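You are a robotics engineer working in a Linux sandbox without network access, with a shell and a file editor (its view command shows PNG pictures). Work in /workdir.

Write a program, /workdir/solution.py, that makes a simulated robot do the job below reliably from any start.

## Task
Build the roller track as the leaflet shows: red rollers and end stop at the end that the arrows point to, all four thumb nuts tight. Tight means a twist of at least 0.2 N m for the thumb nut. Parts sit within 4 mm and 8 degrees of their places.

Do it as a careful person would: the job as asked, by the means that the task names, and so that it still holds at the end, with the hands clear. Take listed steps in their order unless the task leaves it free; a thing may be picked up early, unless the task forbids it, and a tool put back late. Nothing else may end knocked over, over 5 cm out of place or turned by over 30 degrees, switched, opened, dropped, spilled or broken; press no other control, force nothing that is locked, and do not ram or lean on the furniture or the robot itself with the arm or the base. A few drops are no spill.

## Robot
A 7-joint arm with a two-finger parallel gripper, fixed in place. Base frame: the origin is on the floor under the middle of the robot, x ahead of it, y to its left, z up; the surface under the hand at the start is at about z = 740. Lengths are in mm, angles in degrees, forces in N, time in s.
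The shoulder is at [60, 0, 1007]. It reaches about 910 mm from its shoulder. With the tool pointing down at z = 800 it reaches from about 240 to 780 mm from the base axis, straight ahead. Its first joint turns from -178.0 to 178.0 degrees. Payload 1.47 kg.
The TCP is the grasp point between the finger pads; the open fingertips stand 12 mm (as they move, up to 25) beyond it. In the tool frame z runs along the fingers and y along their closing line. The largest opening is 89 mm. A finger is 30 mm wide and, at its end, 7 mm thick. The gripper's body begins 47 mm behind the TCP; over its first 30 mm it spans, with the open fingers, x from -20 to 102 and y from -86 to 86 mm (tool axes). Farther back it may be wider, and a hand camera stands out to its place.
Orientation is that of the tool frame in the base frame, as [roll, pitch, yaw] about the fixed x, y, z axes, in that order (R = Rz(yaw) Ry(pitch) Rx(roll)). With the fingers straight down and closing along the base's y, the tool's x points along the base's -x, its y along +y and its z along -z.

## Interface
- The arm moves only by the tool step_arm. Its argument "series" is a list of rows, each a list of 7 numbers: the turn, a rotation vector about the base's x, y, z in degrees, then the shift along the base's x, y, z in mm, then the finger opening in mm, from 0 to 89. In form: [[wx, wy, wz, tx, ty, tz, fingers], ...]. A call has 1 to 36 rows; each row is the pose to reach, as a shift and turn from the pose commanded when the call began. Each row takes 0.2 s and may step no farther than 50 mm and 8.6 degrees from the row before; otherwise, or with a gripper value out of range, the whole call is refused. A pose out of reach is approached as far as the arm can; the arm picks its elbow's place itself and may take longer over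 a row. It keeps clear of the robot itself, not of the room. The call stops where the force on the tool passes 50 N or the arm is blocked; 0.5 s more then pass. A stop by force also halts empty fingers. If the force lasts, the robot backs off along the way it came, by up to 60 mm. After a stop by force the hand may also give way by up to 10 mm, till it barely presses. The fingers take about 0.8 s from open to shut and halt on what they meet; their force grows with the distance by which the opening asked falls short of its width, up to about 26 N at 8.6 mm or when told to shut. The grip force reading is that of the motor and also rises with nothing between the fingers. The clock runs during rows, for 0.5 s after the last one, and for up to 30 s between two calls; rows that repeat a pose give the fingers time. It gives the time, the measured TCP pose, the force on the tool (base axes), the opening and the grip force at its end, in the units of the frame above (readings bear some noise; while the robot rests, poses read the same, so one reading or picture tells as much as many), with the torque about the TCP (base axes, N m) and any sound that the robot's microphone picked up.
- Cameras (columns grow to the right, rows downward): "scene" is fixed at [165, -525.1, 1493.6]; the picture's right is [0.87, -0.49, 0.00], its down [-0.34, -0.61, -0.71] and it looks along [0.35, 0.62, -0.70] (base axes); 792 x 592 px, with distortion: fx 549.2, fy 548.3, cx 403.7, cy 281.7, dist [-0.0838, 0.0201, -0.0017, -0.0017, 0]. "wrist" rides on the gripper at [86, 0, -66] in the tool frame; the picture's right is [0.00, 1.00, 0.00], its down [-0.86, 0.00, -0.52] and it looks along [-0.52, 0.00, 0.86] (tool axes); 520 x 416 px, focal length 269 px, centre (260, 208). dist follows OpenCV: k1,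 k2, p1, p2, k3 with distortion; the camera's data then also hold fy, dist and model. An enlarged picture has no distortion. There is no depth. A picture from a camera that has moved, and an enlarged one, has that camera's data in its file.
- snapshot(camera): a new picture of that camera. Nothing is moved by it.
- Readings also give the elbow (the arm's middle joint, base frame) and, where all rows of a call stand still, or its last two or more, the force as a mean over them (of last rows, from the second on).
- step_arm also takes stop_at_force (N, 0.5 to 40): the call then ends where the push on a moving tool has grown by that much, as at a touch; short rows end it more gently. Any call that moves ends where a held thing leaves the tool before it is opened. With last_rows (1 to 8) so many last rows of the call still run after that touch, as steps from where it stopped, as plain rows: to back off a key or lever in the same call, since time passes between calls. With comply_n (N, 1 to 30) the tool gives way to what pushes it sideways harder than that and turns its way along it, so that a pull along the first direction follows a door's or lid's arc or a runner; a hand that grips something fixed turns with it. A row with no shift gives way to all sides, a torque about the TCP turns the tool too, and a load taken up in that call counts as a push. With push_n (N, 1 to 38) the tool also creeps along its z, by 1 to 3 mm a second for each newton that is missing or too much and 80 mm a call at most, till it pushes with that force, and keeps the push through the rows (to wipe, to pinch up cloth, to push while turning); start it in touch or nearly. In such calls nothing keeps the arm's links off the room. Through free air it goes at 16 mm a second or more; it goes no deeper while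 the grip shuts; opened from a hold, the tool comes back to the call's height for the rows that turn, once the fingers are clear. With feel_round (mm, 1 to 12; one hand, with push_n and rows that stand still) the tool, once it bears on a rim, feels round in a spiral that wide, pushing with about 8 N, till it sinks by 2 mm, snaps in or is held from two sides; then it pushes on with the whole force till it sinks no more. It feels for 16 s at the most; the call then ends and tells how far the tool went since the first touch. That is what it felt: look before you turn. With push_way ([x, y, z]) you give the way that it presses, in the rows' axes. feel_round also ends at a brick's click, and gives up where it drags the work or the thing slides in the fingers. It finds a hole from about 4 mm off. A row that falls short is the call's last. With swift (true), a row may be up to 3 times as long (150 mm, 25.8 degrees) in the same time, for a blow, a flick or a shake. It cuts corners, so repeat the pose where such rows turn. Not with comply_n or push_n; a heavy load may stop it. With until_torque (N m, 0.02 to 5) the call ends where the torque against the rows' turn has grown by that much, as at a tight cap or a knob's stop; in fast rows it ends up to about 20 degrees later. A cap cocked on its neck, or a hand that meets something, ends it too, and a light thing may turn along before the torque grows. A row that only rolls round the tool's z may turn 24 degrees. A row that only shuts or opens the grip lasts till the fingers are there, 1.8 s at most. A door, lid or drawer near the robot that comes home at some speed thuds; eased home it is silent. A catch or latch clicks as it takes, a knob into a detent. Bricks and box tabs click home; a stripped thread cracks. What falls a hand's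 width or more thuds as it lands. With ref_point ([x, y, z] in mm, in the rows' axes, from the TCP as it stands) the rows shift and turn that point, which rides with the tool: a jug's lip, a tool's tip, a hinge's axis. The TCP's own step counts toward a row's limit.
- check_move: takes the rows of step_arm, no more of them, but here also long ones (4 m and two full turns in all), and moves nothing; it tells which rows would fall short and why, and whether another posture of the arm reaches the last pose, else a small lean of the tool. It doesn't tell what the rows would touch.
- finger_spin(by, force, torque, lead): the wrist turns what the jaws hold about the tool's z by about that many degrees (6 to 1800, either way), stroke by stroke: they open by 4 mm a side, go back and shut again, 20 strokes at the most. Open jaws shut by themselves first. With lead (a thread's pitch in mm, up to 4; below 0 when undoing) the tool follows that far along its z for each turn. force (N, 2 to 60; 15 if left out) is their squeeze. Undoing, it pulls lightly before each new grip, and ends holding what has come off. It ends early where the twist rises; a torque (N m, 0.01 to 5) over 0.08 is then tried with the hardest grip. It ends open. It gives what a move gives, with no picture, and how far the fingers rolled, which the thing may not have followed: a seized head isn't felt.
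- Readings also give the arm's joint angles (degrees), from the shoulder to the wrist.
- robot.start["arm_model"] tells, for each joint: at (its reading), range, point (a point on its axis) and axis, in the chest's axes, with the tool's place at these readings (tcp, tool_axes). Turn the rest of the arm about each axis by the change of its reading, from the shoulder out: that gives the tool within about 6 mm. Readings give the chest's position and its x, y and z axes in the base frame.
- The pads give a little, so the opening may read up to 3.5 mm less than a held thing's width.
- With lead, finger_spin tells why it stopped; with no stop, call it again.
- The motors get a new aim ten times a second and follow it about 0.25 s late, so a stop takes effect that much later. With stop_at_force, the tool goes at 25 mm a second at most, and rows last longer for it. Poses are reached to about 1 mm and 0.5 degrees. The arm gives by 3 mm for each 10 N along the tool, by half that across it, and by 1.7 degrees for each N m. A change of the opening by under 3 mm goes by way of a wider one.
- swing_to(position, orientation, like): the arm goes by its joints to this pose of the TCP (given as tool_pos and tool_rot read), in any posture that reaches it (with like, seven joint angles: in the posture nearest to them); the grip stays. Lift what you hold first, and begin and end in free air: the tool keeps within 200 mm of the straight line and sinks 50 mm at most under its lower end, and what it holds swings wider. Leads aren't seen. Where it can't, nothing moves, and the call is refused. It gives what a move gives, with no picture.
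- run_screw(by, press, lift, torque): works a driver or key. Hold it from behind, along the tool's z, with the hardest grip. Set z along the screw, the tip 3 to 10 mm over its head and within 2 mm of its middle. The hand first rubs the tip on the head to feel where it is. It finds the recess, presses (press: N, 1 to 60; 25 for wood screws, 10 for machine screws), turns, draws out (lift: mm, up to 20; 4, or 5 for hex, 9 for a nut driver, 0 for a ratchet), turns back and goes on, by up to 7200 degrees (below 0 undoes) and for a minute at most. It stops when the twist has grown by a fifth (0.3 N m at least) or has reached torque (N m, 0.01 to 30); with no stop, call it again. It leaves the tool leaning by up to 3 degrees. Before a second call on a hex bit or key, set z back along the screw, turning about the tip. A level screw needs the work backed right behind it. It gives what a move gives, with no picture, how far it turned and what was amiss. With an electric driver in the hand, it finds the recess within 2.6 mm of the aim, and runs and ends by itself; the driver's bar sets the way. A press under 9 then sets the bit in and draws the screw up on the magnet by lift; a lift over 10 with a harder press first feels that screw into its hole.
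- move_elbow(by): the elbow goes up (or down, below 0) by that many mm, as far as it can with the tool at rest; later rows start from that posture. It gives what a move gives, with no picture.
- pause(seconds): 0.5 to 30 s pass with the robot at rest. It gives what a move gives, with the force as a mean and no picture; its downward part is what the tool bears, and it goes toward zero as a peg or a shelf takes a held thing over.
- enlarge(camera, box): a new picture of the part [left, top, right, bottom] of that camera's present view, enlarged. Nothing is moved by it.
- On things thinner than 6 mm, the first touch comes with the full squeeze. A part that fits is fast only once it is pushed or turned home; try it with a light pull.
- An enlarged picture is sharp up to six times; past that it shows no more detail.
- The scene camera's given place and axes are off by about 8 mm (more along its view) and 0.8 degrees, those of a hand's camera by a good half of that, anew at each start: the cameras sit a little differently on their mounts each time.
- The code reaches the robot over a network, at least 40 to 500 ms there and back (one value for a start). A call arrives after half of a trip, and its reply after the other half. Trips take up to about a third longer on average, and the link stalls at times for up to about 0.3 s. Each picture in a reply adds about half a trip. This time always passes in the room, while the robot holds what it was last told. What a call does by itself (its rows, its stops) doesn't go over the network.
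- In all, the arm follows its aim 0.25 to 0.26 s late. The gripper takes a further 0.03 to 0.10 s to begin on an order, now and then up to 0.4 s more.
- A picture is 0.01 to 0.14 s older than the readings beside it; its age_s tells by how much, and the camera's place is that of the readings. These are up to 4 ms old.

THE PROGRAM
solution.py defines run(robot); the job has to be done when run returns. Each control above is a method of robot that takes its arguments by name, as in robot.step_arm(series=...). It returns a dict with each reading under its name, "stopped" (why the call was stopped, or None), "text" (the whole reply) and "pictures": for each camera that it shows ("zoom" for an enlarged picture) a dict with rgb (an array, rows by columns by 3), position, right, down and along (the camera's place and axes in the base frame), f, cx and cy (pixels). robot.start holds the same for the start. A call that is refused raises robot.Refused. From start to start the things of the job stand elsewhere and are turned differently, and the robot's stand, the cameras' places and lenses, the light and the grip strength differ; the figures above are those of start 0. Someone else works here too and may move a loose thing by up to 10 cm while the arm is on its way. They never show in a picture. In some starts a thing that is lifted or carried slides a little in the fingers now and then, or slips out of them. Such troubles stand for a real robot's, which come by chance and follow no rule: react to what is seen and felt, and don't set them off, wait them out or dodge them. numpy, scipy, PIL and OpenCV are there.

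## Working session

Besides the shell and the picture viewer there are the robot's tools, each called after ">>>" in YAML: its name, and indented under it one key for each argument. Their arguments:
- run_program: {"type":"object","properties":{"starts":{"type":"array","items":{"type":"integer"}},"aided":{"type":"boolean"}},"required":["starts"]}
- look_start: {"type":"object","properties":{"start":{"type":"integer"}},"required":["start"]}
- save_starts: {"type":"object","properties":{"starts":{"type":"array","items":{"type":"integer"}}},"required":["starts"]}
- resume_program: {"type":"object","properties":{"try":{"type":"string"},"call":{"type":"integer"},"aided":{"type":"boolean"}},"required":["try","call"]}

Start 0 reads:
t: 0.0
tool_pos: [377.7, 377.6, 1081.7]
tool_rot: [180.0, 0.0, -180.0]
force: [0.5, -0.1, 0.2]
moment: [-0.06, -0.03, 0.02]
grip_width: 88.7
grasp_force: 0.2
joint angles: [49.4, 3.0, 0.6, 94.6, 0.0, 82.4, -130.0]
elbow: [104.6, 51.8, 1298.4]
chest position: [0.0, -0.0, 1007.1]
chest axes: [[1.0, -0.0004, 0.0], [0.0004, 1.0, 0.0], [0.0, 0.0, 1.0]]
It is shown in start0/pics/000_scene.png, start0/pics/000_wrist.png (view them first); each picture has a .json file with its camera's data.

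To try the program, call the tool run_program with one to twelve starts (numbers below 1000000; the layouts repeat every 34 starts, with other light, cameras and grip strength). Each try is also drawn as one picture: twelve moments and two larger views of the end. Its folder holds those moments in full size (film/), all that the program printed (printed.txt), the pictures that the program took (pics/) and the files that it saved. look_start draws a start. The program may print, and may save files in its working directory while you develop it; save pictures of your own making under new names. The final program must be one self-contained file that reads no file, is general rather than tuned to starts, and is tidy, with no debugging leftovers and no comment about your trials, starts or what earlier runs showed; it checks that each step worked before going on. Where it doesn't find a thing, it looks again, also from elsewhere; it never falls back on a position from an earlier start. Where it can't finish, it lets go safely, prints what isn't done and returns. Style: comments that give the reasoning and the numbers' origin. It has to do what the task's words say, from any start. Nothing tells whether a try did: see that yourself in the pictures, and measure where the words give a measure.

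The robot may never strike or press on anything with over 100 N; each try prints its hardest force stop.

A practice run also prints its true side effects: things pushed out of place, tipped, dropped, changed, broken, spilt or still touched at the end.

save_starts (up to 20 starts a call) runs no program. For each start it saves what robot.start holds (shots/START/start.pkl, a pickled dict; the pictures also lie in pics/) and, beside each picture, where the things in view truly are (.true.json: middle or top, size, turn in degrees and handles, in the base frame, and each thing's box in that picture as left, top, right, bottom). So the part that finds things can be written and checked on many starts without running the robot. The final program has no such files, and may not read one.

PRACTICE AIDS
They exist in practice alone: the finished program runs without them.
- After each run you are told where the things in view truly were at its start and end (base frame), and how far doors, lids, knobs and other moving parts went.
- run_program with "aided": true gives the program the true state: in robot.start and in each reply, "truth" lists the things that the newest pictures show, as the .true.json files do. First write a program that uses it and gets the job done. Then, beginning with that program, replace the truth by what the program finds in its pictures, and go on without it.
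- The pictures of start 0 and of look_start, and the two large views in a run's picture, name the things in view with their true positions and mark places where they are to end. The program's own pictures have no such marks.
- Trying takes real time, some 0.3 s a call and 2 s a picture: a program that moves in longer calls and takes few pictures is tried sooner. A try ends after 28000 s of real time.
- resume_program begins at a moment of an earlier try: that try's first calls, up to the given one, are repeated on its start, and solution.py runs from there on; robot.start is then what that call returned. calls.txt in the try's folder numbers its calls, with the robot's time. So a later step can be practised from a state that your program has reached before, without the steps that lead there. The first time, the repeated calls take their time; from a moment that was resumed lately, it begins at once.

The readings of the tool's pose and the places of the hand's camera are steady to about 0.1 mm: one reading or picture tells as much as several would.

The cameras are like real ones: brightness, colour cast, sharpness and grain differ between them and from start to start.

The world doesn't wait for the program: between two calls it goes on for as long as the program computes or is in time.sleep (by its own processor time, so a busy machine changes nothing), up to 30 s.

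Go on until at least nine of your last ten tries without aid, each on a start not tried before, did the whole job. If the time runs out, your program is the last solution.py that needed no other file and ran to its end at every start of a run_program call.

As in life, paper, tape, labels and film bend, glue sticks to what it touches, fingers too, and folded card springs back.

```bash
cd /workdir; ls -laR . | head -50; cat start0/pics/*.json; nproc; free -g; python3 -c "import cv2, scipy, numpy; print(cv2.__version__, scipy.__version__, numpy.__version__)"; pip list 2>/dev/null
```

```text
.:
total 16
drwxr-xr-x  4 agent agent 4096 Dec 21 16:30 .
drwxr-xr-x 22 root  root  4096 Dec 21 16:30 ..
drwxr-xr-x  2 agent agent 4096 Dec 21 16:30 pics
drwxr-xr-x  3 agent agent 4096 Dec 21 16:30 start0

./pics:
total 8
drwxr-xr-x 2 agent agent 4096 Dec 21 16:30 .
drwxr-xr-x 4 agent agent 4096 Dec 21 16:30 ..

./start0:
total 12
drwxr-xr-x 3 agent agent 4096 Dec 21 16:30 .
drwxr-xr-x 4 agent agent 4096 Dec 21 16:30 ..
drwxr-xr-x 2 agent agent 4096 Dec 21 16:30 pics

./start0/pics:
total 908
drwxr-xr-x 2 agent agent   4096 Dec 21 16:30 .
drwxr-xr-x 3 agent agent   4096 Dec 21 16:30 ..
-rw-r--r-- 1 agent agent    275 Jan  1  1970 000_scene.json
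-rw-r--r-- 1 agent agent 625287 Jan  1  1970 000_scene.png
-rw-r--r-- 1 agent agent    193 Jan  1  1970 000_wrist.json
-rw-r--r-- 1 agent agent 284329 Jan  1  1970 000_wrist.png
{"position": [165.0, -525.1, 1493.6], "right": [0.8731, -0.4875, 0.0], "down": [-0.3433, -0.6148, -0.7101], "along": [0.3462, 0.62, -0.7041], "f": 549.2, "cx": 403.7, "cy": 281.7, "fy": 548.3, "dist": [-0.0838, 0.0201, -0.0017, -0.0017, 0], "model": "radial", "age_s": 0.105}{"position": [291.1, 378.0, 1148.1], "right": [0.0002, 1.0, 0.0009], "down": [0.8558, -0.0006, 0.5174], "along": [0.5174, 0.0006, -0.8558], "f": 269.4, "cx": 260.0, "cy": 208.0, "age_s": 0.099}2
               total        used        free      shared  buff/cache   available
Mem:               3           0           3           0           0           3
Swap:              0           0           0
4.12.0 1.16.1 2.3.5
```

View /workdir/start0/pics/000_scene.png

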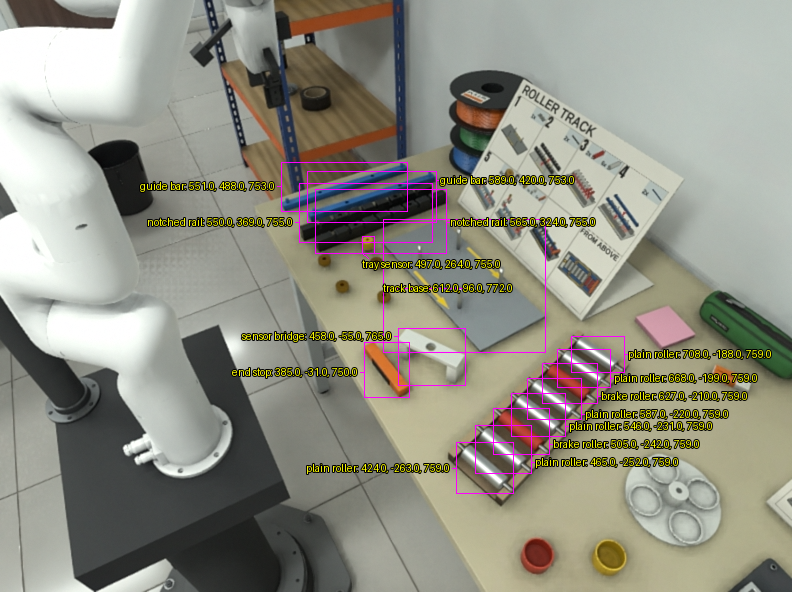

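View /workdir/start0/pics/000_wrist.png

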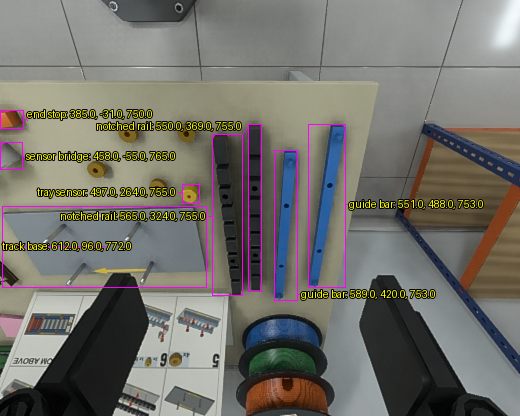

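```bash
cd /workdir; cat > solution.py <<'EOF'
import numpy as np, pickle
from PIL import Image
def run(robot):
    print({k:v for k,v in robot.start.items() if k not in ('pictures',)})
    print([m for m in dir(robot) if not m.startswith('_')])
    r=robot.enlarge(camera='scene', box=[450,70,700,330])
    print({k:v for k,v in r.items() if k not in ('pictures',)})
    print({k:(v if k!='rgb' else v.shape) for k,v in r['pictures']['zoom'].items()})
    for b in ([480,80,600,170],[550,120,690,225],[450,140,570,230],[520,200,650,320],[380,210,550,350],[270,150,450,285],[350,315,480,410],[440,330,640,510]):
        r=robot.enlarge(camera='scene', box=b)
EOF
```

```text
(no output)
```

>>> run_program:
  starts: [0]
  aided: true

```text
start 0: the program ran to its end; ended at 2 s after 9 calls; force stops 0; side effects: none; picture: runs/001_start0/film.png
truly, at the start (base frame, mm): track base middle [612.0, 96.0, 772.0], turned -87.0 degrees; notched rail middle [565.0, 324.0, 755.0], turned 2.0 degrees; guide bar middle [589.0, 420.0, 753.0], turned -1.0 degrees; notched rail middle [550.0, 369.0, 755.0], turned 0.0 degrees; guide bar middle [551.0, 488.0, 753.0], turned -1.0 degrees; plain roller middle [424.0, -263.0, 759.0], turned 15.0 degrees; plain roller middle [465.0, -252.0, 759.0], turned 15.0 degrees; plain roller middle [546.0, -231.0, 759.0], turned 15.0 degrees; plain roller middle [587.0, -220.0, 759.0], turned 15.0 degrees; plain roller middle [668.0, -199.0, 759.0], turned 15.0 degrees; plain roller middle [708.0, -188.0, 759.0], turned 15.0 degrees; brake roller middle [505.0, -242.0, 759.0], turned 15.0 degrees; brake roller middle [627.0, -210.0, 759.0], turned 15.0 degrees; end stop middle [385.0, -31.0, 750.0], turned -176.0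 degrees; sensor bridge middle [458.0, -55.0, 765.0], turned 29.0 degrees; tray sensor middle [497.0, 264.0, 755.0], turned -83.0 degrees
truly, at the end (base frame, mm): track base middle [612.0, 96.0, 772.0], turned -87.0 degrees; notched rail middle [565.0, 324.0, 755.0], turned 2.0 degrees; guide bar middle [589.0, 420.0, 753.0], turned -1.0 degrees; notched rail middle [550.0, 369.0, 755.0], turned 0.0 degrees; guide bar middle [551.0, 488.0, 753.0], turned -1.0 degrees; plain roller middle [424.0, -263.0, 759.0], turned 15.0 degrees; plain roller middle [465.0, -252.0, 759.0], turned 15.0 degrees; plain roller middle [546.0, -231.0, 759.0], turned 15.0 degrees; plain roller middle [587.0, -220.0, 759.0], turned 15.0 degrees; plain roller middle [668.0, -199.0, 759.0], turned 15.0 degrees; plain roller middle [708.0, -188.0, 759.0], turned 15.0 degrees; brake roller middle [505.0, -242.0, 759.0], turned 15.0 degrees; brake roller middle [627.0, -210.0, 759.0], turned 15.0 degrees; end stop middle [385.0, -31.0, 750.0], turned -176.0 degrees; sensor bridge middle [458.0, -55.0, 765.0], turned 29.0 degrees; tray sensor middle [497.0, 264.0, 755.0], turned -83.0 degrees
[612.0, 96.0, 772.0], 'size': [340.0, 150.0, 65.0], 'yaw': -87.0, 'tilt': 0, 'foot_top_z': [740.0, 805.0]}, {'name': 'notched rail', 'centre': [565.0, 324.0, 755.0], 'size': [320.0, 18.0, 30.0], 'yaw': 2.0, 'tilt': 0, 'foot_top_z': [740.0, 770.0]}, {'name': 'guide bar', 'centre': [589.0, 420.0, 753.0], 'size': [320.0, 18.0, 27.0], 'yaw': -1.0, 'tilt': 0, 'foot_top_z': [740.0, 767.0]}, {'name': 'notched rail', 'centre': [550.0, 369.0, 755.0], 'size': [320.0, 18.0, 30.0], 'yaw': 0.0, 'tilt': 0, 'foot_top_z': [740.0, 770.0]}, {'name': 'guide bar', 'centre': [551.0, 488.0, 753.0], 'size': [320.0, 18.0, 27.0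], 'yaw': -1.0, 'tilt': 0, 'foot_top_z': [740.0, 767.0]}, {'name': 'plain roller', 'centre': [424.0, -263.0, 759.0], 'size': [22.0, 22.0, 102.0], 'yaw': 15.0, 'tilt': 90, 'foot_top_z': [748.0, 770.0]}, {'name': 'plain roller', 'centre': [465.0, -252.0, 759.0], 'size': [22.0, 22.0, 102.0], 'yaw': 15.0, 'tilt': 90, 'foot_top_z': [748.0, 770.0]}, {'name': 'plain roller', 'centre': [546.0, -231.0, 759.0], 'size': [22.0, 22.0, 102.0], 'yaw': 15.0, 'tilt': 90, 'foot_top_z': [748.0, 770.0]}, {'name': 'plain roller', 'centre': [587.0, -220.0, 759.0], 'size': [22.0, 22.0, 102.0], 'yaw': 15.0, 'tilt': 90, 'foot_top_z': [748.0, 770.0]}, {'name': 'plain roller', 'centre': [668.0, -199.0, 759.0], 'size': [22.0, 22.0, 102.0], 'yaw': 15.0, 'tilt': 90, 'foot_top_z': [748.0, 770.0]}, {'name': 'plain roller', 'centre': [708.0, -188.0, 759.0], 'size': [22.0, 22.0, 102.0], 'yaw': 15.0, 'tilt': 90, 'foot_top_z': [748.0, 770.0]}, {'name': 'brake roller', 'centre': [505.0, -242.0, 759.0], 'size': [22.0, 22.0, 102.0], 'yaw': 15.0, 'tilt': 90, 'foot_top_z': [748.0, 770.0]}, {'name': 'brake roller', 'centre': [627.0, -210.0, 759.0], 'size': [22.0, 22.0, 102.0], 'yaw': 15.0, 'tilt': 90, 'foot_top_z': [748.0, 770.0]}, {'name': 'end stop', 'centre': [385.0, -31.0, 750.0], 'size': [24.0, 112.0, 20.0], 'yaw': -176.0, 'tilt': 0, 'foot_top_z': [740.0, 760.0]}, {'name': 'sensor bridge', 'centre': [458.0, -55.0, 765.0], 'size': [28.0, 112.0, 50.0], 'yaw': 29.0, 'tilt': 0, 'foot_top_z': [740.0, 790.0]}, {'name': 'tray sensor', 'centre': [497.0, 264.0, 755.0], 'size': [24.0, 24.0, 30.0], 'yaw': -83.0, 'tilt': 0, 'foot_top_z': [740.0, 770.0]}]}
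{'position': array([ 165. , -525.1, 1493.6]), 'right': array([ 0.8731, -0.4875,  0.    ]), 'down': array([-0.3433, -0.6148, -0.7101]), 'along': array([ 0.3462,  0.62  , -0.7041]), 'f': 1197.6, 'cx': 9.7, 'cy': 478.4, 'age_s': 0.102, 'rgb': (588, 792, 3)}
```

>>> save_starts:
  starts: [0,1,2,3,4,5,6,7,8,9,10,11,12,13,14,15,16,17,18,19]

```text
shots/0: start.pkl, pics/000_scene.true.json, pics/000_wrist.true.json
shots/1: start.pkl, pics/000_scene.true.json, pics/000_wrist.true.json
shots/2: start.pkl, pics/000_scene.true.json, pics/000_wrist.true.json
shots/3: start.pkl, pics/000_scene.true.json, pics/000_wrist.true.json
shots/4: start.pkl, pics/000_scene.true.json, pics/000_wrist.true.json
shots/5: start.pkl, pics/000_scene.true.json, pics/000_wrist.true.json
shots/6: start.pkl, pics/000_scene.true.json, pics/000_wrist.true.json
shots/7: start.pkl, pics/000_scene.true.json, pics/000_wrist.true.json
shots/8: start.pkl, pics/000_scene.true.json, pics/000_wrist.true.json
shots/9: start.pkl, pics/000_scene.true.json, pics/000_wrist.true.json
shots/10: start.pkl, pics/000_scene.true.json, pics/000_wrist.true.json
shots/11: start.pkl, pics/000_scene.true.json, pics/000_wrist.true.json
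shots/12: start.pkl, pics/000_scene.true.json, pics/000_wrist.true.json
shots/13: start.pkl, pics/000_scene.true.json, pics/000_wrist.true.json
shots/14: start.pkl, pics/000_scene.true.json, pics/000_wrist.true.json
shots/15: start.pkl, pics/000_scene.true.json, pics/000_wrist.true.json
shots/16: start.pkl, pics/000_scene.true.json, pics/000_wrist.true.json
shots/17: start.pkl, pics/000_scene.true.json, pics/000_wrist.true.json
shots/18: start.pkl, pics/000_scene.true.json, pics/000_wrist.true.json
shots/19: start.pkl, pics/000_scene.true.json, pics/000_wrist.true.json
```

```bash
cd /workdir; ls -R runs/001_start0; cat runs/001_start0/printed.txt | cut -c1-5000; cat shots/0/pics/000_scene.true.json
```

```text
runs/001_start0:
calls.txt
film
film.png
pics
printed.txt
solution.py

runs/001_start0/film:
00_0s.png
01_0s.png
02_0s.png
03_0s.png
04_0s.png
05_0s.png
06_2s.png
07_2s.png
08_2s.png
09_2s.png
10_2s.png
11_2s.png

runs/001_start0/pics:
000_scene.json
000_scene.png
000_wrist.json
000_wrist.png
001_zoom.json
001_zoom.png
002_zoom.json
002_zoom.png
003_zoom.json
003_zoom.png
004_zoom.json
004_zoom.png
005_zoom.json
005_zoom.png
006_zoom.json
006_zoom.png
007_zoom.json
007_zoom.png
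008_zoom.json
008_zoom.png
009_zoom.json
009_zoom.png
{'stopped': None, 'text': 't: 0.0\ntool_pos: [377.7, 377.6, 1081.7]\ntool_rot: [180.0, 0.0, -180.0]\nforce: [0.5, -0.1, 0.2]\nmoment: [-0.06, -0.03, 0.02]\ngrip_width: 88.7\ngrasp_force: 0.2\njoint angles: [49.4, 3.0, 0.6, 94.6, 0.0, 82.4, -130.0]\nelbow: [104.6, 51.8, 1298.4]\nchest position: [0.0, -0.0, 1007.1]\nchest axes: [[1.0, -0.0004, 0.0], [0.0004, 1.0, 0.0], [0.0, 0.0, 1.0]]', 't': 0.0, 'tool_pos': [377.7, 377.6, 1081.7], 'tool_rot': [180.0, 0.0, -180.0], 'force': [0.5, -0.1, 0.2], 'moment': [-0.06, -0.03, 0.02], 'grip_width': 88.7, 'grasp_force': 0.2, 'joint angles': [49.4, 3.0, 0.6, 94.6, 0.0, 82.4, -130.0], 'elbow': [104.6, 51.8, 1298.4], 'chest position': [0.0, -0.0, 1007.1], 'chest axes': [[1.0, -0.0004, 0.0], [0.0004, 1.0, 0.0], [0.0, 0.0, 1.0]], 'truth': [{'name': 'track base', 'centre': [612.0, 96.0, 772.0], 'size': [340.0, 150.0, 65.0], 'yaw': -87.0, 'tilt': 0, 'foot_top_z': [740.0, 805.0]}, {'name': 'notched rail', 'centre': [565.0, 324.0, 755.0], 'size': [320.0, 18.0, 30.0], 'yaw': 2.0, 'tilt': 0, 'foot_top_z': [740.0, 770.0]}, {'name': 'guide bar', 'centre': [589.0, 420.0, 753.0], 'size': [320.0, 18.0, 27.0], 'yaw': -1.0, 'tilt': 0, 'foot_top_z': [740.0, 767.0]}, {'name': 'notched rail', 'centre': [550.0, 369.0, 755.0], 'size': [320.0, 18.0, 30.0], 'yaw': 0.0, 'tilt': 0, 'foot_top_z': [740.0, 770.0]}, {'name': 'guide bar', 'centre': [551.0, 488.0, 753.0], 'size': [320.0, 18.0, 27.0], 'yaw': -1.0, 'tilt': 0, 'foot_top_z': [740.0, 767.0]}, {'name': 'plain roller', 'centre': [424.0, -263.0, 759.0], 'size': [22.0, 22.0, 102.0], 'yaw': 15.0, 'tilt': 90, 'foot_top_z': [748.0, 770.0]}, {'name': 'plain roller', 'centre': [465.0, -252.0, 759.0], 'size': [22.0, 22.0, 102.0], 'yaw': 15.0, 'tilt': 90, 'foot_top_z':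 [748.0, 770.0]}, {'name': 'plain roller', 'centre': [546.0, -231.0, 759.0], 'size': [22.0, 22.0, 102.0], 'yaw': 15.0, 'tilt': 90, 'foot_top_z': [748.0, 770.0]}, {'name': 'plain roller', 'centre': [587.0, -220.0, 759.0], 'size': [22.0, 22.0, 102.0], 'yaw': 15.0, 'tilt': 90, 'foot_top_z': [748.0, 770.0]}, {'name': 'plain roller', 'centre': [668.0, -199.0, 759.0], 'size': [22.0, 22.0, 102.0], 'yaw': 15.0, 'tilt': 90, 'foot_top_z': [748.0, 770.0]}, {'name': 'plain roller', 'centre': [708.0, -188.0, 759.0], 'size': [22.0, 22.0, 102.0], 'yaw': 15.0, 'tilt': 90, 'foot_top_z': [748.0, 770.0]}, {'name': 'brake roller', 'centre': [505.0, -242.0, 759.0], 'size': [22.0, 22.0, 102.0], 'yaw': 15.0, 'tilt': 90, 'foot_top_z': [748.0, 770.0]}, {'name': 'brake roller', 'centre': [627.0, -210.0, 759.0], 'size': [22.0, 22.0, 102.0], 'yaw': 15.0, 'tilt': 90, 'foot_top_z': [748.0, 770.0]}, {'name': 'end stop', 'centre': [385.0, -31.0, 750.0], 'size': [24.0, 112.0, 20.0], 'yaw': -176.0, 'tilt': 0, 'foot_top_z': [740.0, 760.0]}, {'name': 'sensor bridge', 'centre': [458.0, -55.0, 765.0], 'size': [28.0, 112.0, 50.0], 'yaw': 29.0, 'tilt': 0, 'foot_top_z': [740.0, 790.0]}, {'name': 'tray sensor', 'centre': [497.0, 264.0, 755.0], 'size': [24.0, 24.0, 30.0], 'yaw': -83.0, 'tilt': 0, 'foot_top_z': [740.0, 770.0]}], 'arm_model': {'at': [49.38, 2.98, 0.59, 94.58, -0.04, 82.43, -130.0], 'range': [[-175.0, 175.0], [-116.0, 118.0], [-175.0, 175.0], [-3.0, 181.0], [-175.0, 175.0], [-95.0, 178.0], [-175.0, 175.0]], 'point': [[60.0, 0.0, 0.0], [60.0, 0.0, 0.0], [69.9, 11.6, 292.6], [103.7, 51.7, 289.9], [328.6, 319.5, 321.6], [328.6, 319.5, 321.6], [377.5, 377.7, 224.6]], 'axis': [[0.0, 0.0, 1.0], [-0.759, 0.6511, 0.0], [0.0339, 0.0395, 0.9986], [-0.7657, 0.6432, 0.0005], [0.6376, 0.759, -0.1316], [-0.7657,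 0.6432, -0.0001], [0.0001, 0.0, -1.0]], 'slides': [False, False, False, False, False, False, False], 'tcp': [377.5, 377.7, 74.8], 'tool_axes': [[-1.0, 0.0004, -0.0001], [0.0004, 1.0, 0.0], [0.0001, 0.0, -1.0]]}}
['Refused', 'start']
{'stopped': None, 'text': '2.18 times; it has an f, cx and cy of its own', '2.18 times; it has an f, cx and cy of its own': '', 'truth': [{'name': 'track base', 'centre': [612.0, 96.0, 772.0], 'size': [340.0, 150.0, 65.0], 'yaw': -87.0, 'tilt': 0, 'foot_top_z': [740.0, 805.0]}, {'name': 'notched rail', 'centre': [565.0, 324.0, 755.0], 'size': [320.0, 18.0, 30.0], 'yaw': 2.0, 'tilt': 0, 'foot_top_z': [740.0, 770.0]}, {'name': 'guide bar', 'centre': [589.0, 420.0, 753.0], 'size': [320.0, 18.0, 27.0], 'yaw': -1.0, 'tilt': 0, 'foot_top_z': [740.0, 767.0]}, {'name': 'notched rail', 'centre': [550.0, 369.0, 755.0], 'size': [320.0, 18.0, 30.0], 'yaw': 0.0, 'tilt': 0, 'foot_top_z': [740.0, 770.0]}, {'name': 'guide bar', 'centre': [551.0, 488.0, 753.0], 'size': [320.0, 18.0, 27.0], 'yaw': -1.0, 'tilt': 0, 'foot_top_z': [740.0, 767.0]}, {'name': 'plain roller', 'centre': [424.0, -263.0, 759.0], 'size': [22.0, 22.0, 102.0], 'yaw': 15.0, 'tilt': 90, 'foot_top_z': [748.0, 770.0]}, {'name': 'plain roller', 'centre': [465.0, -252.0, 759.0], 'size': [22.0, 22.0, 102.0], 'yaw': 15.0, 'tilt': 90, 'foot_top_z': [748.0, 770.0]}, {'name': 'plain roller', 'centre': [546.0, -231.0, 759.0], 'size': [22.0, 22.0, 102.0], 'yaw': 15.0, 'tilt': 90, 'foot_top_z': [748.0, 770.0]}, {'name': 'plain roller', 'centre': [587.0, -220.0, 759.0], 'size': [22.0, 22.0, 102.0], 'yaw': 15.0, 'tilt': 90, 'foot_top_z': [748.0, 770.0]}, {'name': 'plain roller', 'centre': [668.0, -199.0, 759.0], 'size': [22.0, 22.0, 102.0], 'yaw': 15.0, 'tilt': 90, 'foot_top_z': [748.0, 770.0]}, {'name':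 'plain roller', 'centre': [708.0, -188.0, 759.0], 'size': [22.0, 22.0, 102.0], 'yaw': 15.0, 'tilt': 90, 'foot_top_z': [748.0, 770.0]}, {'name': 'brake roller', 'centre': [505.0, -242.0, 759.0], 'size': [22.0, 22.0, 102.0], 'yaw': 15.0, 'tilt': 90, 'foot_top_z': [748.0, 770.0]}, {'name': 'brake roller', 'centre': [627.0, -210.0, 759.0], 'size': [22.0, 22.0, 102.0], 'yaw': 15.0, 'tilt': 90, 'foot_top_z': [748.0, 770.0]}, {'name': 'end stop', 'centre': [385.0, -31.0, 750.0], 'size': [24.0, 112.0, 20.0], 'yaw': -176.0, 'tilt': 0, 'foot_top_z': [740.0, 760.0]}, {'name': 'sensor bridge', 'centre': [458.0, -55.0, 765.0], 'size': [28.0, 112.0, 50.0], 'yaw': 29.0, 'tilt': 0, 'foot_top_z': [740.0, 790.0]}, {'name': 'tray sensor', 'centre': [497.0, 264.0, 755.0], 'size': [24.0, 24.0, 30.0], 'yaw': -83.0, 'tilt': 0, 'foot_top_z': [740.0, 770.0]}]}
{'position': array([ 165. , -525.1, 1493.6]), 'right': array([ 0.8731, -0.4875,  0.    ]), 'down': array([-0.3433, -0.6148, -0.7101]), 'along': array([ 0.3462,  0.62  , -0.7041]), 'f': 1197.6, 'cx': 9.7, 'cy': 478.4, 'age_s': 0.102, 'rgb': (588, 792, 3)}
{"time_s": 0.0, "things": [{"name": "track base", "centre": [612.0, 96.0, 772.0], "size": [340.0, 150.0, 65.0], "yaw": -87.0, "tilt": 0, "foot_top_z": [740.0, 805.0], "box": [383, 219, 545, 352]}, {"name": "notched rail", "centre": [565.0, 324.0, 755.0], "size": [320.0, 18.0, 30.0], "yaw": 2.0, "tilt": 0, "foot_top_z": [740.0, 770.0], "box": [315, 189, 446, 253]}, {"name": "guide bar", "centre": [589.0, 420.0, 753.0], "size": [320.0, 18.0, 27.0], "yaw": -1.0, "tilt": 0, "foot_top_z": [740.0, 767.0], "box": [307, 171, 436, 222]}, {"name": "notched rail", "centre": [550.0, 369.0, 755.0], "size": [320.0, 18.0, 30.0], "yaw": 0.0, "tilt": 0, "foot_top_z": [740.0, 770.0], "box": [299, 183, 432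, 242]}, {"name": "guide bar", "centre": [551.0, 488.0, 753.0], "size": [320.0, 18.0, 27.0], "yaw": -1.0, "tilt": 0, "foot_top_z": [740.0, 767.0], "box": [281, 162, 407, 211]}, {"name": "plain roller", "centre": [424.0, -263.0, 759.0], "size": [22.0, 22.0, 102.0], "yaw": 15.0, "tilt": 90, "foot_top_z": [748.0, 770.0], "box": [456, 442, 513, 493]}, {"name": "plain roller", "centre": [465.0, -252.0, 759.0], "size": [22.0, 22.0, 102.0], "yaw": 15.0, "tilt": 90, "foot_top_z": [748.0, 770.0], "box": [475, 425, 531, 473]}, {"name": "plain roller", "centre": [546.0, -231.0, 759.0], "size": [22.0, 22.0, 102.0], "yaw": 15.0, "tilt": 90, "foot_top_z": [748.0, 770.0], "box": [511, 393, 565, 436]}, {"name": "plain roller", "centre": [587.0, -220.0, 759.0], "size": [22.0, 22.0, 102.0], "yaw": 15.0, "tilt": 90, "foot_top_z": [748.0, 770.0], "box": [527, 378, 581, 419]}, {"name": "plain roller", "centre": [668.0, -199.0, 759.0], "size": [22.0, 22.0, 102.0], "yaw": 15.0, "tilt": 90, "foot_top_z": [748.0, 770.0], "box": [557, 349, 610, 387]}, {"name": "plain roller", "centre": [708.0, -188.0, 759.0], "size": [22.0, 22.0, 102.0], "yaw": 15.0, "tilt": 90, "foot_top_z": [748.0, 770.0], "box": [571, 336, 624, 372]}, {"name": "brake roller", "centre": [505.0, -242.0, 759.0], "size": [22.0, 22.0, 102.0], "yaw": 15.0, "tilt": 90, "foot_top_z": [748.0, 770.0], "box": [493, 408, 549, 454]}, {"name": "brake roller", "centre": [627.0, -210.0, 759.0], "size": [22.0, 22.0, 102.0], "yaw": 15.0, "tilt": 90, "foot_top_z": [748.0, 770.0], "box": [542, 363, 597, 403]}, {"name": "end stop", "centre": [385.0, -31.0, 750.0], "size": [24.0, 112.0, 20.0], "yaw": -176.0, "tilt": 0, "foot_top_z": [740.0, 760.0], "box": [364, 342, 409, 397]}, {"name": "sensor bridge", "centre": [458.0, -55.0, 765.0], "size": [28.0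, 112.0, 50.0], "yaw": 29.0, "tilt": 0, "foot_top_z": [740.0, 790.0], "box": [398, 328, 465, 385]}, {"name": "tray sensor", "centre": [497.0, 264.0, 755.0], "size": [24.0, 24.0, 30.0], "yaw": -83.0, "tilt": 0, "foot_top_z": [740.0, 770.0], "box": [362, 236, 374, 253]}]}
```

View /workdir/runs/001_start0/pics/001_zoom.png

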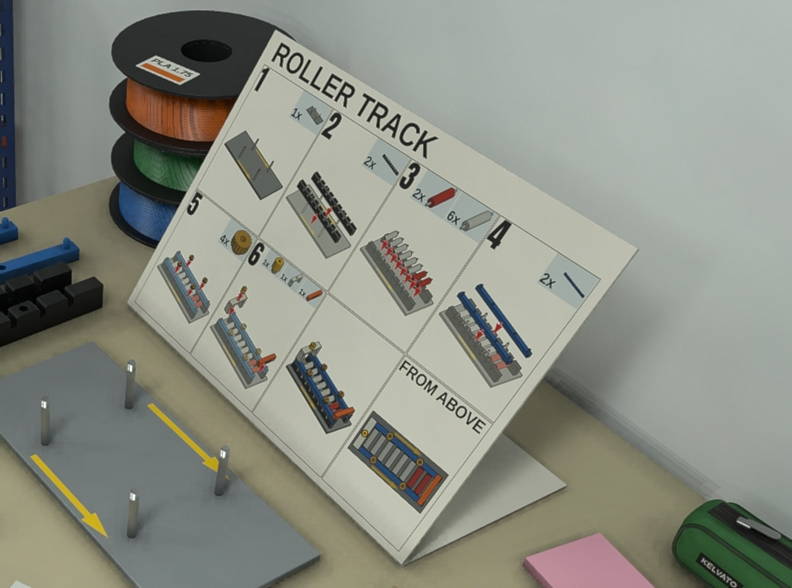

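View /workdir/runs/001_start0/pics/006_zoom.png

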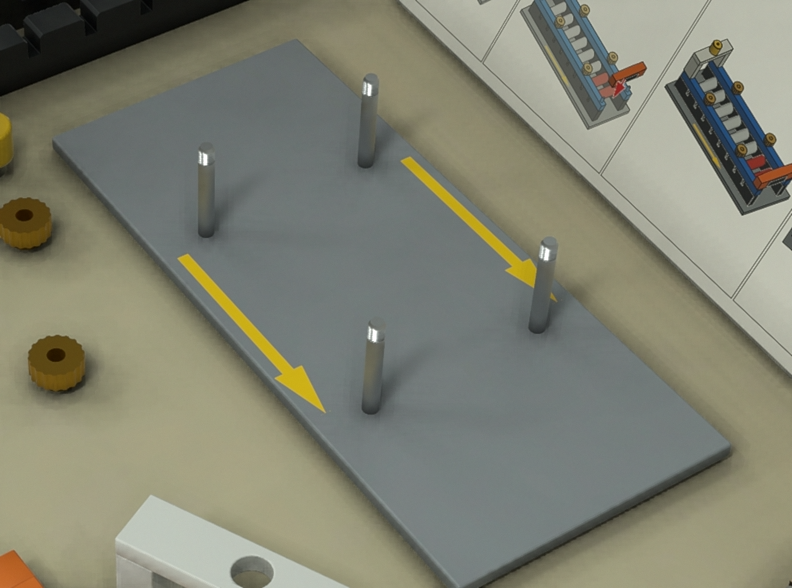

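View /workdir/runs/001_start0/pics/007_zoom.png

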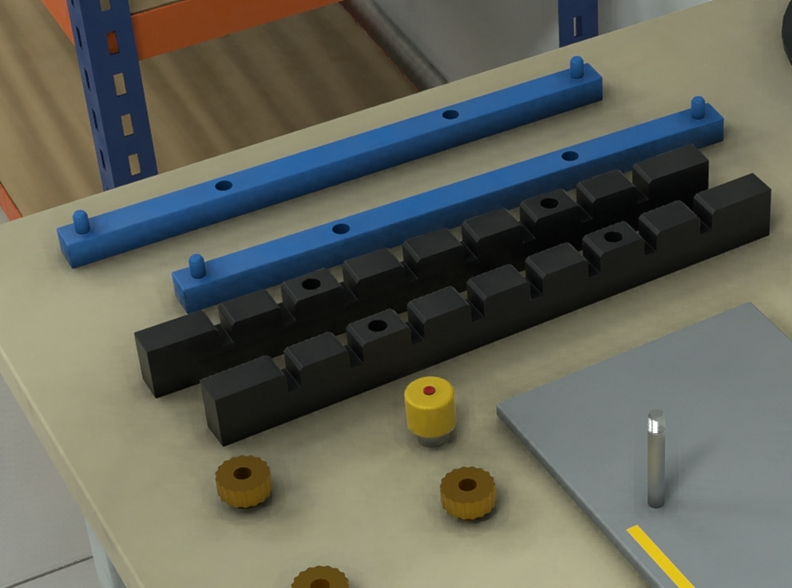

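View /workdir/runs/001_start0/film.png

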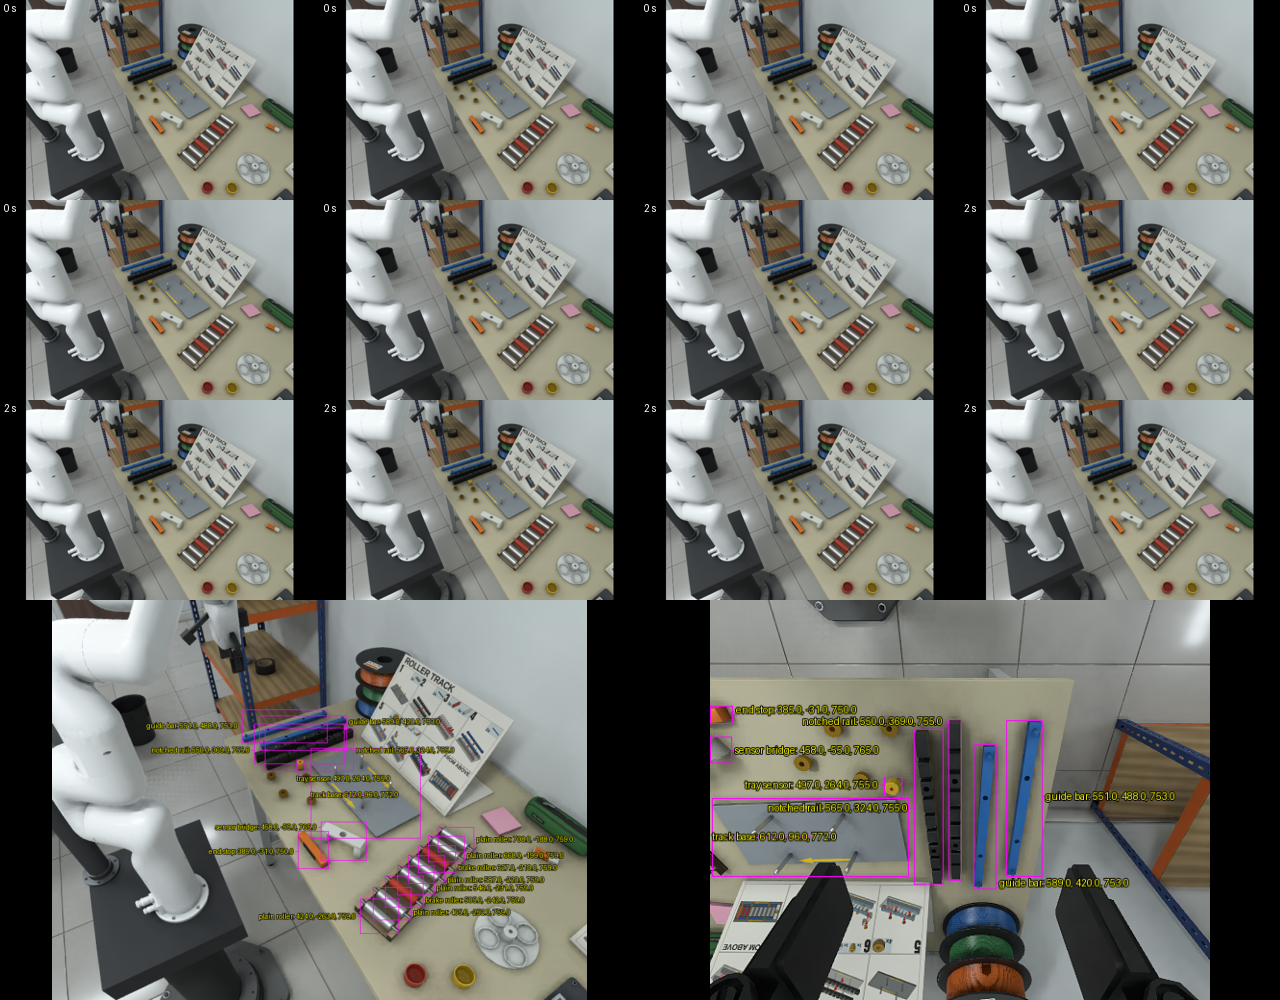

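```bash
cd /workdir; python3 -c "
from PIL import Image
ims=[Image.open(f'shots/{i}/pics/000_scene.png') for i in range(20)]
print([im.size for im in ims])
for k in range(0,20,6):
    W=Image.new('RGB',(792*2,592*3))
    for j,im in enumerate(ims[k:k+6]): W.paste(im,((j%2)*792,(j//2)*592))
    W.save(f'/tmp/sc{k}.png')
W=Image.new('RGB',(792*2,592*2))
for j,n in enumerate([4,5,8,9]): W.paste(Image.open(f'runs/001_start0/pics/00{n}_zoom.png'),((j%2)*792,(j//2)*592))
W.save('/tmp/z.png')
"
python3 - <<'EOF'
import json,pickle,numpy as np
for i in range(20):
    s=pickle.load(open(f'/workdir/shots/{i}/start.pkl','rb'))
    T={}
    for c in('scene','wrist'):
        for t in json.load(open(f'/workdir/shots/{i}/pics/000_{c}.true.json'))['things']:
            T[(t['name'],tuple(t['centre']))]=t
    print(i,s['tool_pos'],s['tool_rot'],s['joint angles'],s['chest position'],s['pictures']['scene']['position'], s['pictures']['wrist']['f'],s['pictures']['wrist']['rgb'].shape)
    print('   ',[(t['name'][:7],[int(v) for v in t['centre']],int(t['yaw'])) for t in T.values() if 'plain' not in t['name']])
EOF
```

```text
[(792, 592), (792, 592), (792, 592), (792, 592), (792, 592), (792, 592), (792, 592), (792, 592), (792, 592), (792, 592), (792, 592), (792, 592), (792, 592), (792, 592), (792, 592), (792, 592), (792, 592), (792, 592), (792, 592), (792, 592)]
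0 [377.7, 377.6, 1081.7] [180.0, 0.0, -180.0] [49.4, 3.0, 0.6, 94.6, 0.0, 82.4, -130.0] [0.0, -0.0, 1007.1] [ 165.  -525.1 1493.6] 269.4 (416, 520, 3)
    [('track b', [612, 96, 772], -87), ('notched', [565, 324, 755], 2), ('guide b', [589, 420, 753], -1), ('notched', [550, 369, 755], 0), ('guide b', [551, 488, 753], -1), ('brake r', [505, -242, 759], 15), ('brake r', [627, -210, 759], 15), ('end sto', [385, -31, 750], -176), ('sensor ', [458, -55, 765], 29), ('tray se', [497, 264, 755], -83)]
1 [452.1, -100.9, 996.4] [-180.0, 0.0, 180.0] [-101.6, -50.3, 64.8, 122.7, 44.3, 86.1, 128.1] [0.0, -0.0, 1007.0] [ 135.5  600.8 1378.9] 269.4 (416, 520, 3)
    [('track b', [708, -7, 772], -97), ('notched', [669, 208, 755], -4), ('guide b', [615, 316, 753], 1), ('notched', [637, 263, 755], -2), ('guide b', [638, 372, 753], 3), ('brake r', [583, -305, 759], 6), ('brake r', [708, -293, 759], 6), ('end sto', [514, -140, 750], -165), ('sensor ', [578, -99, 765], 0), ('tray se', [491, 28, 755], -138)]
2 [506.4, -3.3, 1045.8] [-179.9, 0.0, 179.9] [89.5, -34.4, -70.4, 109.1, -32.4, 84.8, -153.9] [-0.1, -0.1, 1007.1] [ 203.1 -557.8 1457.3] 269.4 (416, 520, 3)
    [('track b', [676, 18, 772], -89), ('notched', [582, 235, 755], -2), ('guide b', [600, 368, 753], 0), ('notched', [662, 306, 755], 8), ('guide b', [647, 427, 753], 4), ('brake r', [541, -243, 759], -11), ('brake r', [664, -268, 759], -11), ('end sto', [435, -39, 750], -10), ('sensor ', [533, -77, 765], 28), ('tray se', [493, 8, 755], -89)]
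3 [448.8, 289.6, 1015.3] [-180.0, 0.0, 180.0] [32.4, 1.4, 4.4, 107.4, -0.1, 71.3, -143.2] [0.0, 0.1, 1007.2] [ 264.4 -540.8 1425.8] 269.4 (416, 520, 3)
    [('track b', [649, 136, 772], 100), ('notched', [397, 323, 755], -90), ('guide b', [588, 422, 753], -4), ('notched', [624, 359, 755], -4), ('guide b', [640, 505, 753], -1), ('brake r', [546, -190, 759], 9), ('brake r', [670, -170, 759], 9), ('end sto', [433, 17, 750], 175), ('sensor ', [482, 16, 765], -1), ('tray se', [489, 115, 755], -147)]
4 [452.3, -160.5, 1067.6] [-180.0, 0.0, 180.0] [-47.5, -11.8, 22.6, 111.9, 4.6, 79.0, 153.8] [-0.1, -0.0, 1007.0] [  90.2  660.9 1825.6] 269.4 (416, 520, 3)
    [('track b', [674, -41, 772], -87), ('notched', [591, 177, 755], 0), ('guide b', [603, 260, 753], -3), ('notched', [681, 214, 755], 0), ('guide b', [606, 332, 753], -2), ('brake r', [529, -374, 759], 15), ('brake r', [650, -341, 759], 15), ('end sto', [427, -94, 750], -8), ('sensor ', [515, -186, 765], 22), ('tray se', [533, 135, 755], 23)]
5 [281.2, -317.0, 991.8] [180.0, 0.0, -180.0] [-54.3, -16.9, -0.7, 130.1, -0.2, 66.7, 125.1] [-0.1, 0.1, 1007.1] [ 319.  -620.1 1619.7] 269.4 (416, 520, 3)
    [('track b', [611, -66, 772], -88), ('notched', [550, 170, 755], 0), ('guide b', [550, 268, 753], 0), ('notched', [608, 220, 755], -5), ('guide b', [561, 341, 753], -169), ('brake r', [516, -395, 759], 9), ('brake r', [640, -376, 759], 9), ('end sto', [392, -210, 750], 36), ('sensor ', [493, -95, 765], -2), ('tray se', [424, -75, 755], -114)]
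6 [447.3, 119.0, 1036.1] [180.0, 0.0, 180.0] [61.5, -18.9, -38.4, 120.2, -12.0, 75.1, -152.3] [-0.1, -0.1, 1007.0] [  71.8 -555.2 1482.1] 269.4 (416, 520, 3)
    [('track b', [602, -65, 772], -95), ('notched', [536, 158, 755], -3), ('guide b', [506, 362, 753], 1), ('notched', [576, 223, 755], -3), ('guide b', [629, 292, 753], -176), ('brake r', [527, -357, 759], 7), ('brake r', [652, -342, 759], 7), ('end sto', [446, -198, 750], -42), ('sensor ', [470, -64, 765], 3), ('tray se', [378, -24, 755], 47)]
7 [455.8, -80.6, 1015.2] [-180.0, 0.0, -180.0] [-97.1, -47.5, 63.0, 120.6, 41.1, 86.8, 133.1] [0.0, 0.0, 1007.1] [ 302.2  585.6 1584.8] 269.4 (416, 520, 3)
    [('track b', [573, -24, 772], -92), ('notched', [513, 216, 755], 0), ('guide b', [597, 318, 753], -2), ('notched', [534, 260, 755], 0), ('guide b', [625, 369, 753], -4), ('brake r', [511, -321, 759], 8), ('brake r', [636, -303, 759], 8), ('end sto', [443, -12, 750], 10), ('sensor ', [452, -147, 765], 7), ('tray se', [380, -119, 755], 70)]
8 [506.9, 16.0, 1020.9] [-179.9, 0.0, 179.9] [90.7, -32.8, -72.2, 112.8, -31.6, 80.1, -152.3] [-0.0, -0.2, 1007.0] [ 224.9  825.6 1380.7] 269.4 (416, 520, 3)
    [('track b', [610, 106, 772], -83), ('notched', [550, 320, 755], 0), ('guide b', [553, 420, 753], -1), ('notched', [587, 366, 755], -5), ('guide b', [632, 472, 753], 4), ('brake r', [523, -216, 759], -14), ('brake r', [645, -247, 759], -14), ('end sto', [360, 88, 750], 167), ('sensor ', [460, -38, 765], -10), ('tray se', [381, -79, 755], -90)]
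9 [467.0, 91.5, 1020.5] [180.0, 0.0, 179.9] [92.6, -35.3, -63.8, 118.7, -31.7, 80.3, -140.3] [-0.0, 0.1, 1007.2] [  25.6 -650.3 1471.4] 269.4 (416, 520, 3)
    [('track b', [522, -113, 772], -91), ('notched', [500, 120, 755], 0), ('guide b', [472, 229, 753], 0), ('notched', [520, 172, 755], -5), ('guide b', [492, 288, 753], 171), ('brake r', [469, -436, 759], 11), ('brake r', [592, -412, 759], 11), ('end sto', [330, -205, 750], -6), ('sensor ', [390, -245, 765], 6), ('tray se', [650, -184, 755], -176)]
10 [443.4, -249.8, 1011.7] [180.0, 0.0, 180.0] [-33.4, -3.7, 0.4, 113.8, 0.0, 70.0, 147.0] [0.0, 0.0, 1007.1] [ 326.7  516.2 1562.9] 269.4 (416, 520, 3)
    [('track b', [650, -50, 772], -90), ('notched', [600, 170, 755], 0), ('guide b', [657, 260, 753], -3), ('notched', [597, 215, 755], -1), ('guide b', [581, 321, 753], -7), ('brake r', [538, -307, 759], 1), ('brake r', [664, -305, 759], 1), ('end sto', [419, -152, 750], -1), ('sensor ', [516, -149, 765], -32), ('tray se', [763, -16, 755], 58)]
11 [399.0, 241.7, 1089.4] [-180.0, 0.0, 179.9] [45.1, -12.1, -8.4, 109.6, -1.8, 82.4, -142.8] [0.0, 0.1, 1007.0] [ 179.7 -595.  1478.9] 269.4 (416, 520, 3)
    [('track b', [714, -42, 772], -94), ('notched', [646, 170, 755], 3), ('guide b', [684, 272, 753], -174), ('notched', [663, 214, 755], 0), ('guide b', [633, 362, 753], 2), ('brake r', [598, -374, 759], 0), ('brake r', [724, -374, 759], 0), ('end sto', [486, -184, 750], 2), ('sensor ', [550, -161, 765], 167), ('tray se', [560, 21, 755], 91)]
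12 [453.6, -93.7, 1074.5] [-180.0, 0.0, -180.0] [-99.0, -43.5, 59.1, 111.7, 36.3, 93.5, 133.9] [0.1, -0.0, 1007.0] [ 305.7  514.7 1615.7] 269.4 (416, 520, 3)
    [('track b', [731, 16, 772], -99), ('notched', [649, 226, 755], 0), ('guide b', [638, 367, 753], 4), ('notched', [642, 312, 755], 178), ('guide b', [659, 417, 753], 1), ('brake r', [584, -235, 759], 0), ('brake r', [710, -235, 759], 0), ('end sto', [532, -59, 750], 54), ('sensor ', [701, -337, 765], -113), ('tray se', [580, 36, 755], -40)]
13 [369.0, 131.0, 992.3] [180.0, 0.0, -180.0] [68.1, -35.4, -37.2, 137.7, -21.5, 73.0, -137.0] [0.1, 0.1, 1007.0] [ 261.1 -753.4 1841.8] 269.4 (416, 520, 3)
    [('track b', [678, 50, 772], -87), ('notched', [604, 275, 755], -2), ('guide b', [570, 368, 753], 180), ('notched', [600, 319, 755], 0), ('guide b', [585, 440, 753], -3), ('brake r', [550, -292, 759], 15), ('brake r', [671, -260, 759], 15), ('end sto', [444, -69, 750], -19), ('sensor ', [536, -45, 765], 174), ('tray se', [423, 21, 755], -66)]
14 [478.7, -236.8, 992.4] [-180.0, 0.0, -180.0] [-28.4, 1.3, -1.1, 111.3, 0.0, 67.5, 150.5] [-0.2, 0.0, 1007.1] [ 147.2  591.8 1351.3] 269.4 (416, 520, 3)
    [('track b', [589, -87, 772], -89), ('notched', [546, 121, 755], 3), ('guide b', [553, 207, 753], 2), ('notched', [541, 166, 755], -1), ('guide b', [597, 289, 753], -178), ('brake r', [561, -429, 759], 2), ('brake r', [687, -426, 759], 2), ('end sto', [431, -270, 750], 26), ('sensor ', [429, -110, 765], -101), ('tray se', [364, -241, 755], 168)]
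15 [378.4, 102.2, 1082.8] [-180.0, 0.0, 180.0] [66.8, -36.3, -34.6, 123.3, -19.6, 88.0, -141.5] [-0.1, -0.1, 1006.8] [ 301.8 -714.4 1454.8] 269.4 (416, 520, 3)
    [('track b', [653, -28, 772], 89), ('notched', [550, 170, 755], 0), ('guide b', [550, 268, 753], 0), ('notched', [549, 219, 755], -5), ('guide b', [517, 336, 753], 1), ('brake r', [523, -348, 759], 0), ('brake r', [649, -348, 759], 0), ('end sto', [378, -215, 750], -7), ('sensor ', [482, -136, 765], -157), ('tray se', [537, 102, 755], -63)]
16 [261.8, -268.7, 1054.3] [180.0, 0.0, -180.0] [-52.7, -28.0, -0.3, 129.0, -0.2, 79.0, 127.1] [0.0, -0.1, 1007.1] [ 192.2  332.  1657.5] 269.4 (416, 520, 3)
    [('track b', [600, -79, 772], -91), ('notched', [541, 128, 755], 0), ('guide b', [593, 225, 753], 0), ('notched', [592, 167, 755], 0), ('guide b', [596, 273, 753], -1), ('brake r', [561, -413, 759], 6), ('brake r', [686, -400, 759], 6), ('end sto', [407, -381, 750], 176), ('sensor ', [441, -251, 765], 79), ('tray se', [433, -188, 755], 87)]
17 [291.0, -210.9, 981.7] [-180.0, 0.0, -180.0] [-46.0, -31.9, 3.0, 143.6, 1.7, 68.3, 136.0] [0.1, -0.0, 1007.0] [ 108.2  360.  1627.4] 269.4 (416, 520, 3)
    [('track b', [618, -31, 772], -90), ('notched', [550, 170, 755], 0), ('guide b', [554, 278, 753], 179), ('notched', [559, 213, 755], -1), ('guide b', [549, 340, 753], -2), ('brake r', [553, -373, 759], -9), ('brake r', [677, -392, 759], -9), ('end sto', [383, -205, 750], 2), ('sensor ', [441, -126, 765], -7), ('tray se', [356, 127, 755], -99)]
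18 [492.6, 18.6, 981.9] [-180.0, 0.0, 180.0] [90.6, -39.3, -72.0, 120.1, -38.1, 77.4, -146.9] [-0.1, 0.0, 1007.0] [ 354.5 -468.4 1651. ] 269.4 (416, 520, 3)
    [('track b', [614, 33, 772], -87), ('notched', [572, 264, 755], -6), ('guide b', [565, 413, 753], 1), ('notched', [559, 319, 755], 0), ('guide b', [524, 467, 753], -177), ('brake r', [574, -290, 759], 10), ('brake r', [698, -269, 759], 10), ('end sto', [364, -89, 750], -18), ('sensor ', [444, -94, 765], 168), ('tray se', [501, 104, 755], -91)]
19 [431.5, -146.0, 995.1] [-180.0, 0.0, 180.0] [-43.5, -15.5, 20.0, 127.4, 5.7, 67.3, 153.7] [-0.1, 0.1, 1007.0] [-179.5  936.8 1548.1] 269.4 (416, 520, 3)
    [('track b', [548, 51, 772], -89), ('notched', [494, 273, 755], -2), ('guide b', [578, 391, 753], 1), ('notched', [532, 333, 755], 2), ('guide b', [529, 458, 753], -176), ('brake r', [429, -289, 759], 5), ('brake r', [555, -279, 759], 5), ('end sto', [369, -76, 750], -24), ('sensor ', [382, 30, 765], -88), ('tray se', [679, -44, 755], 74)]
```

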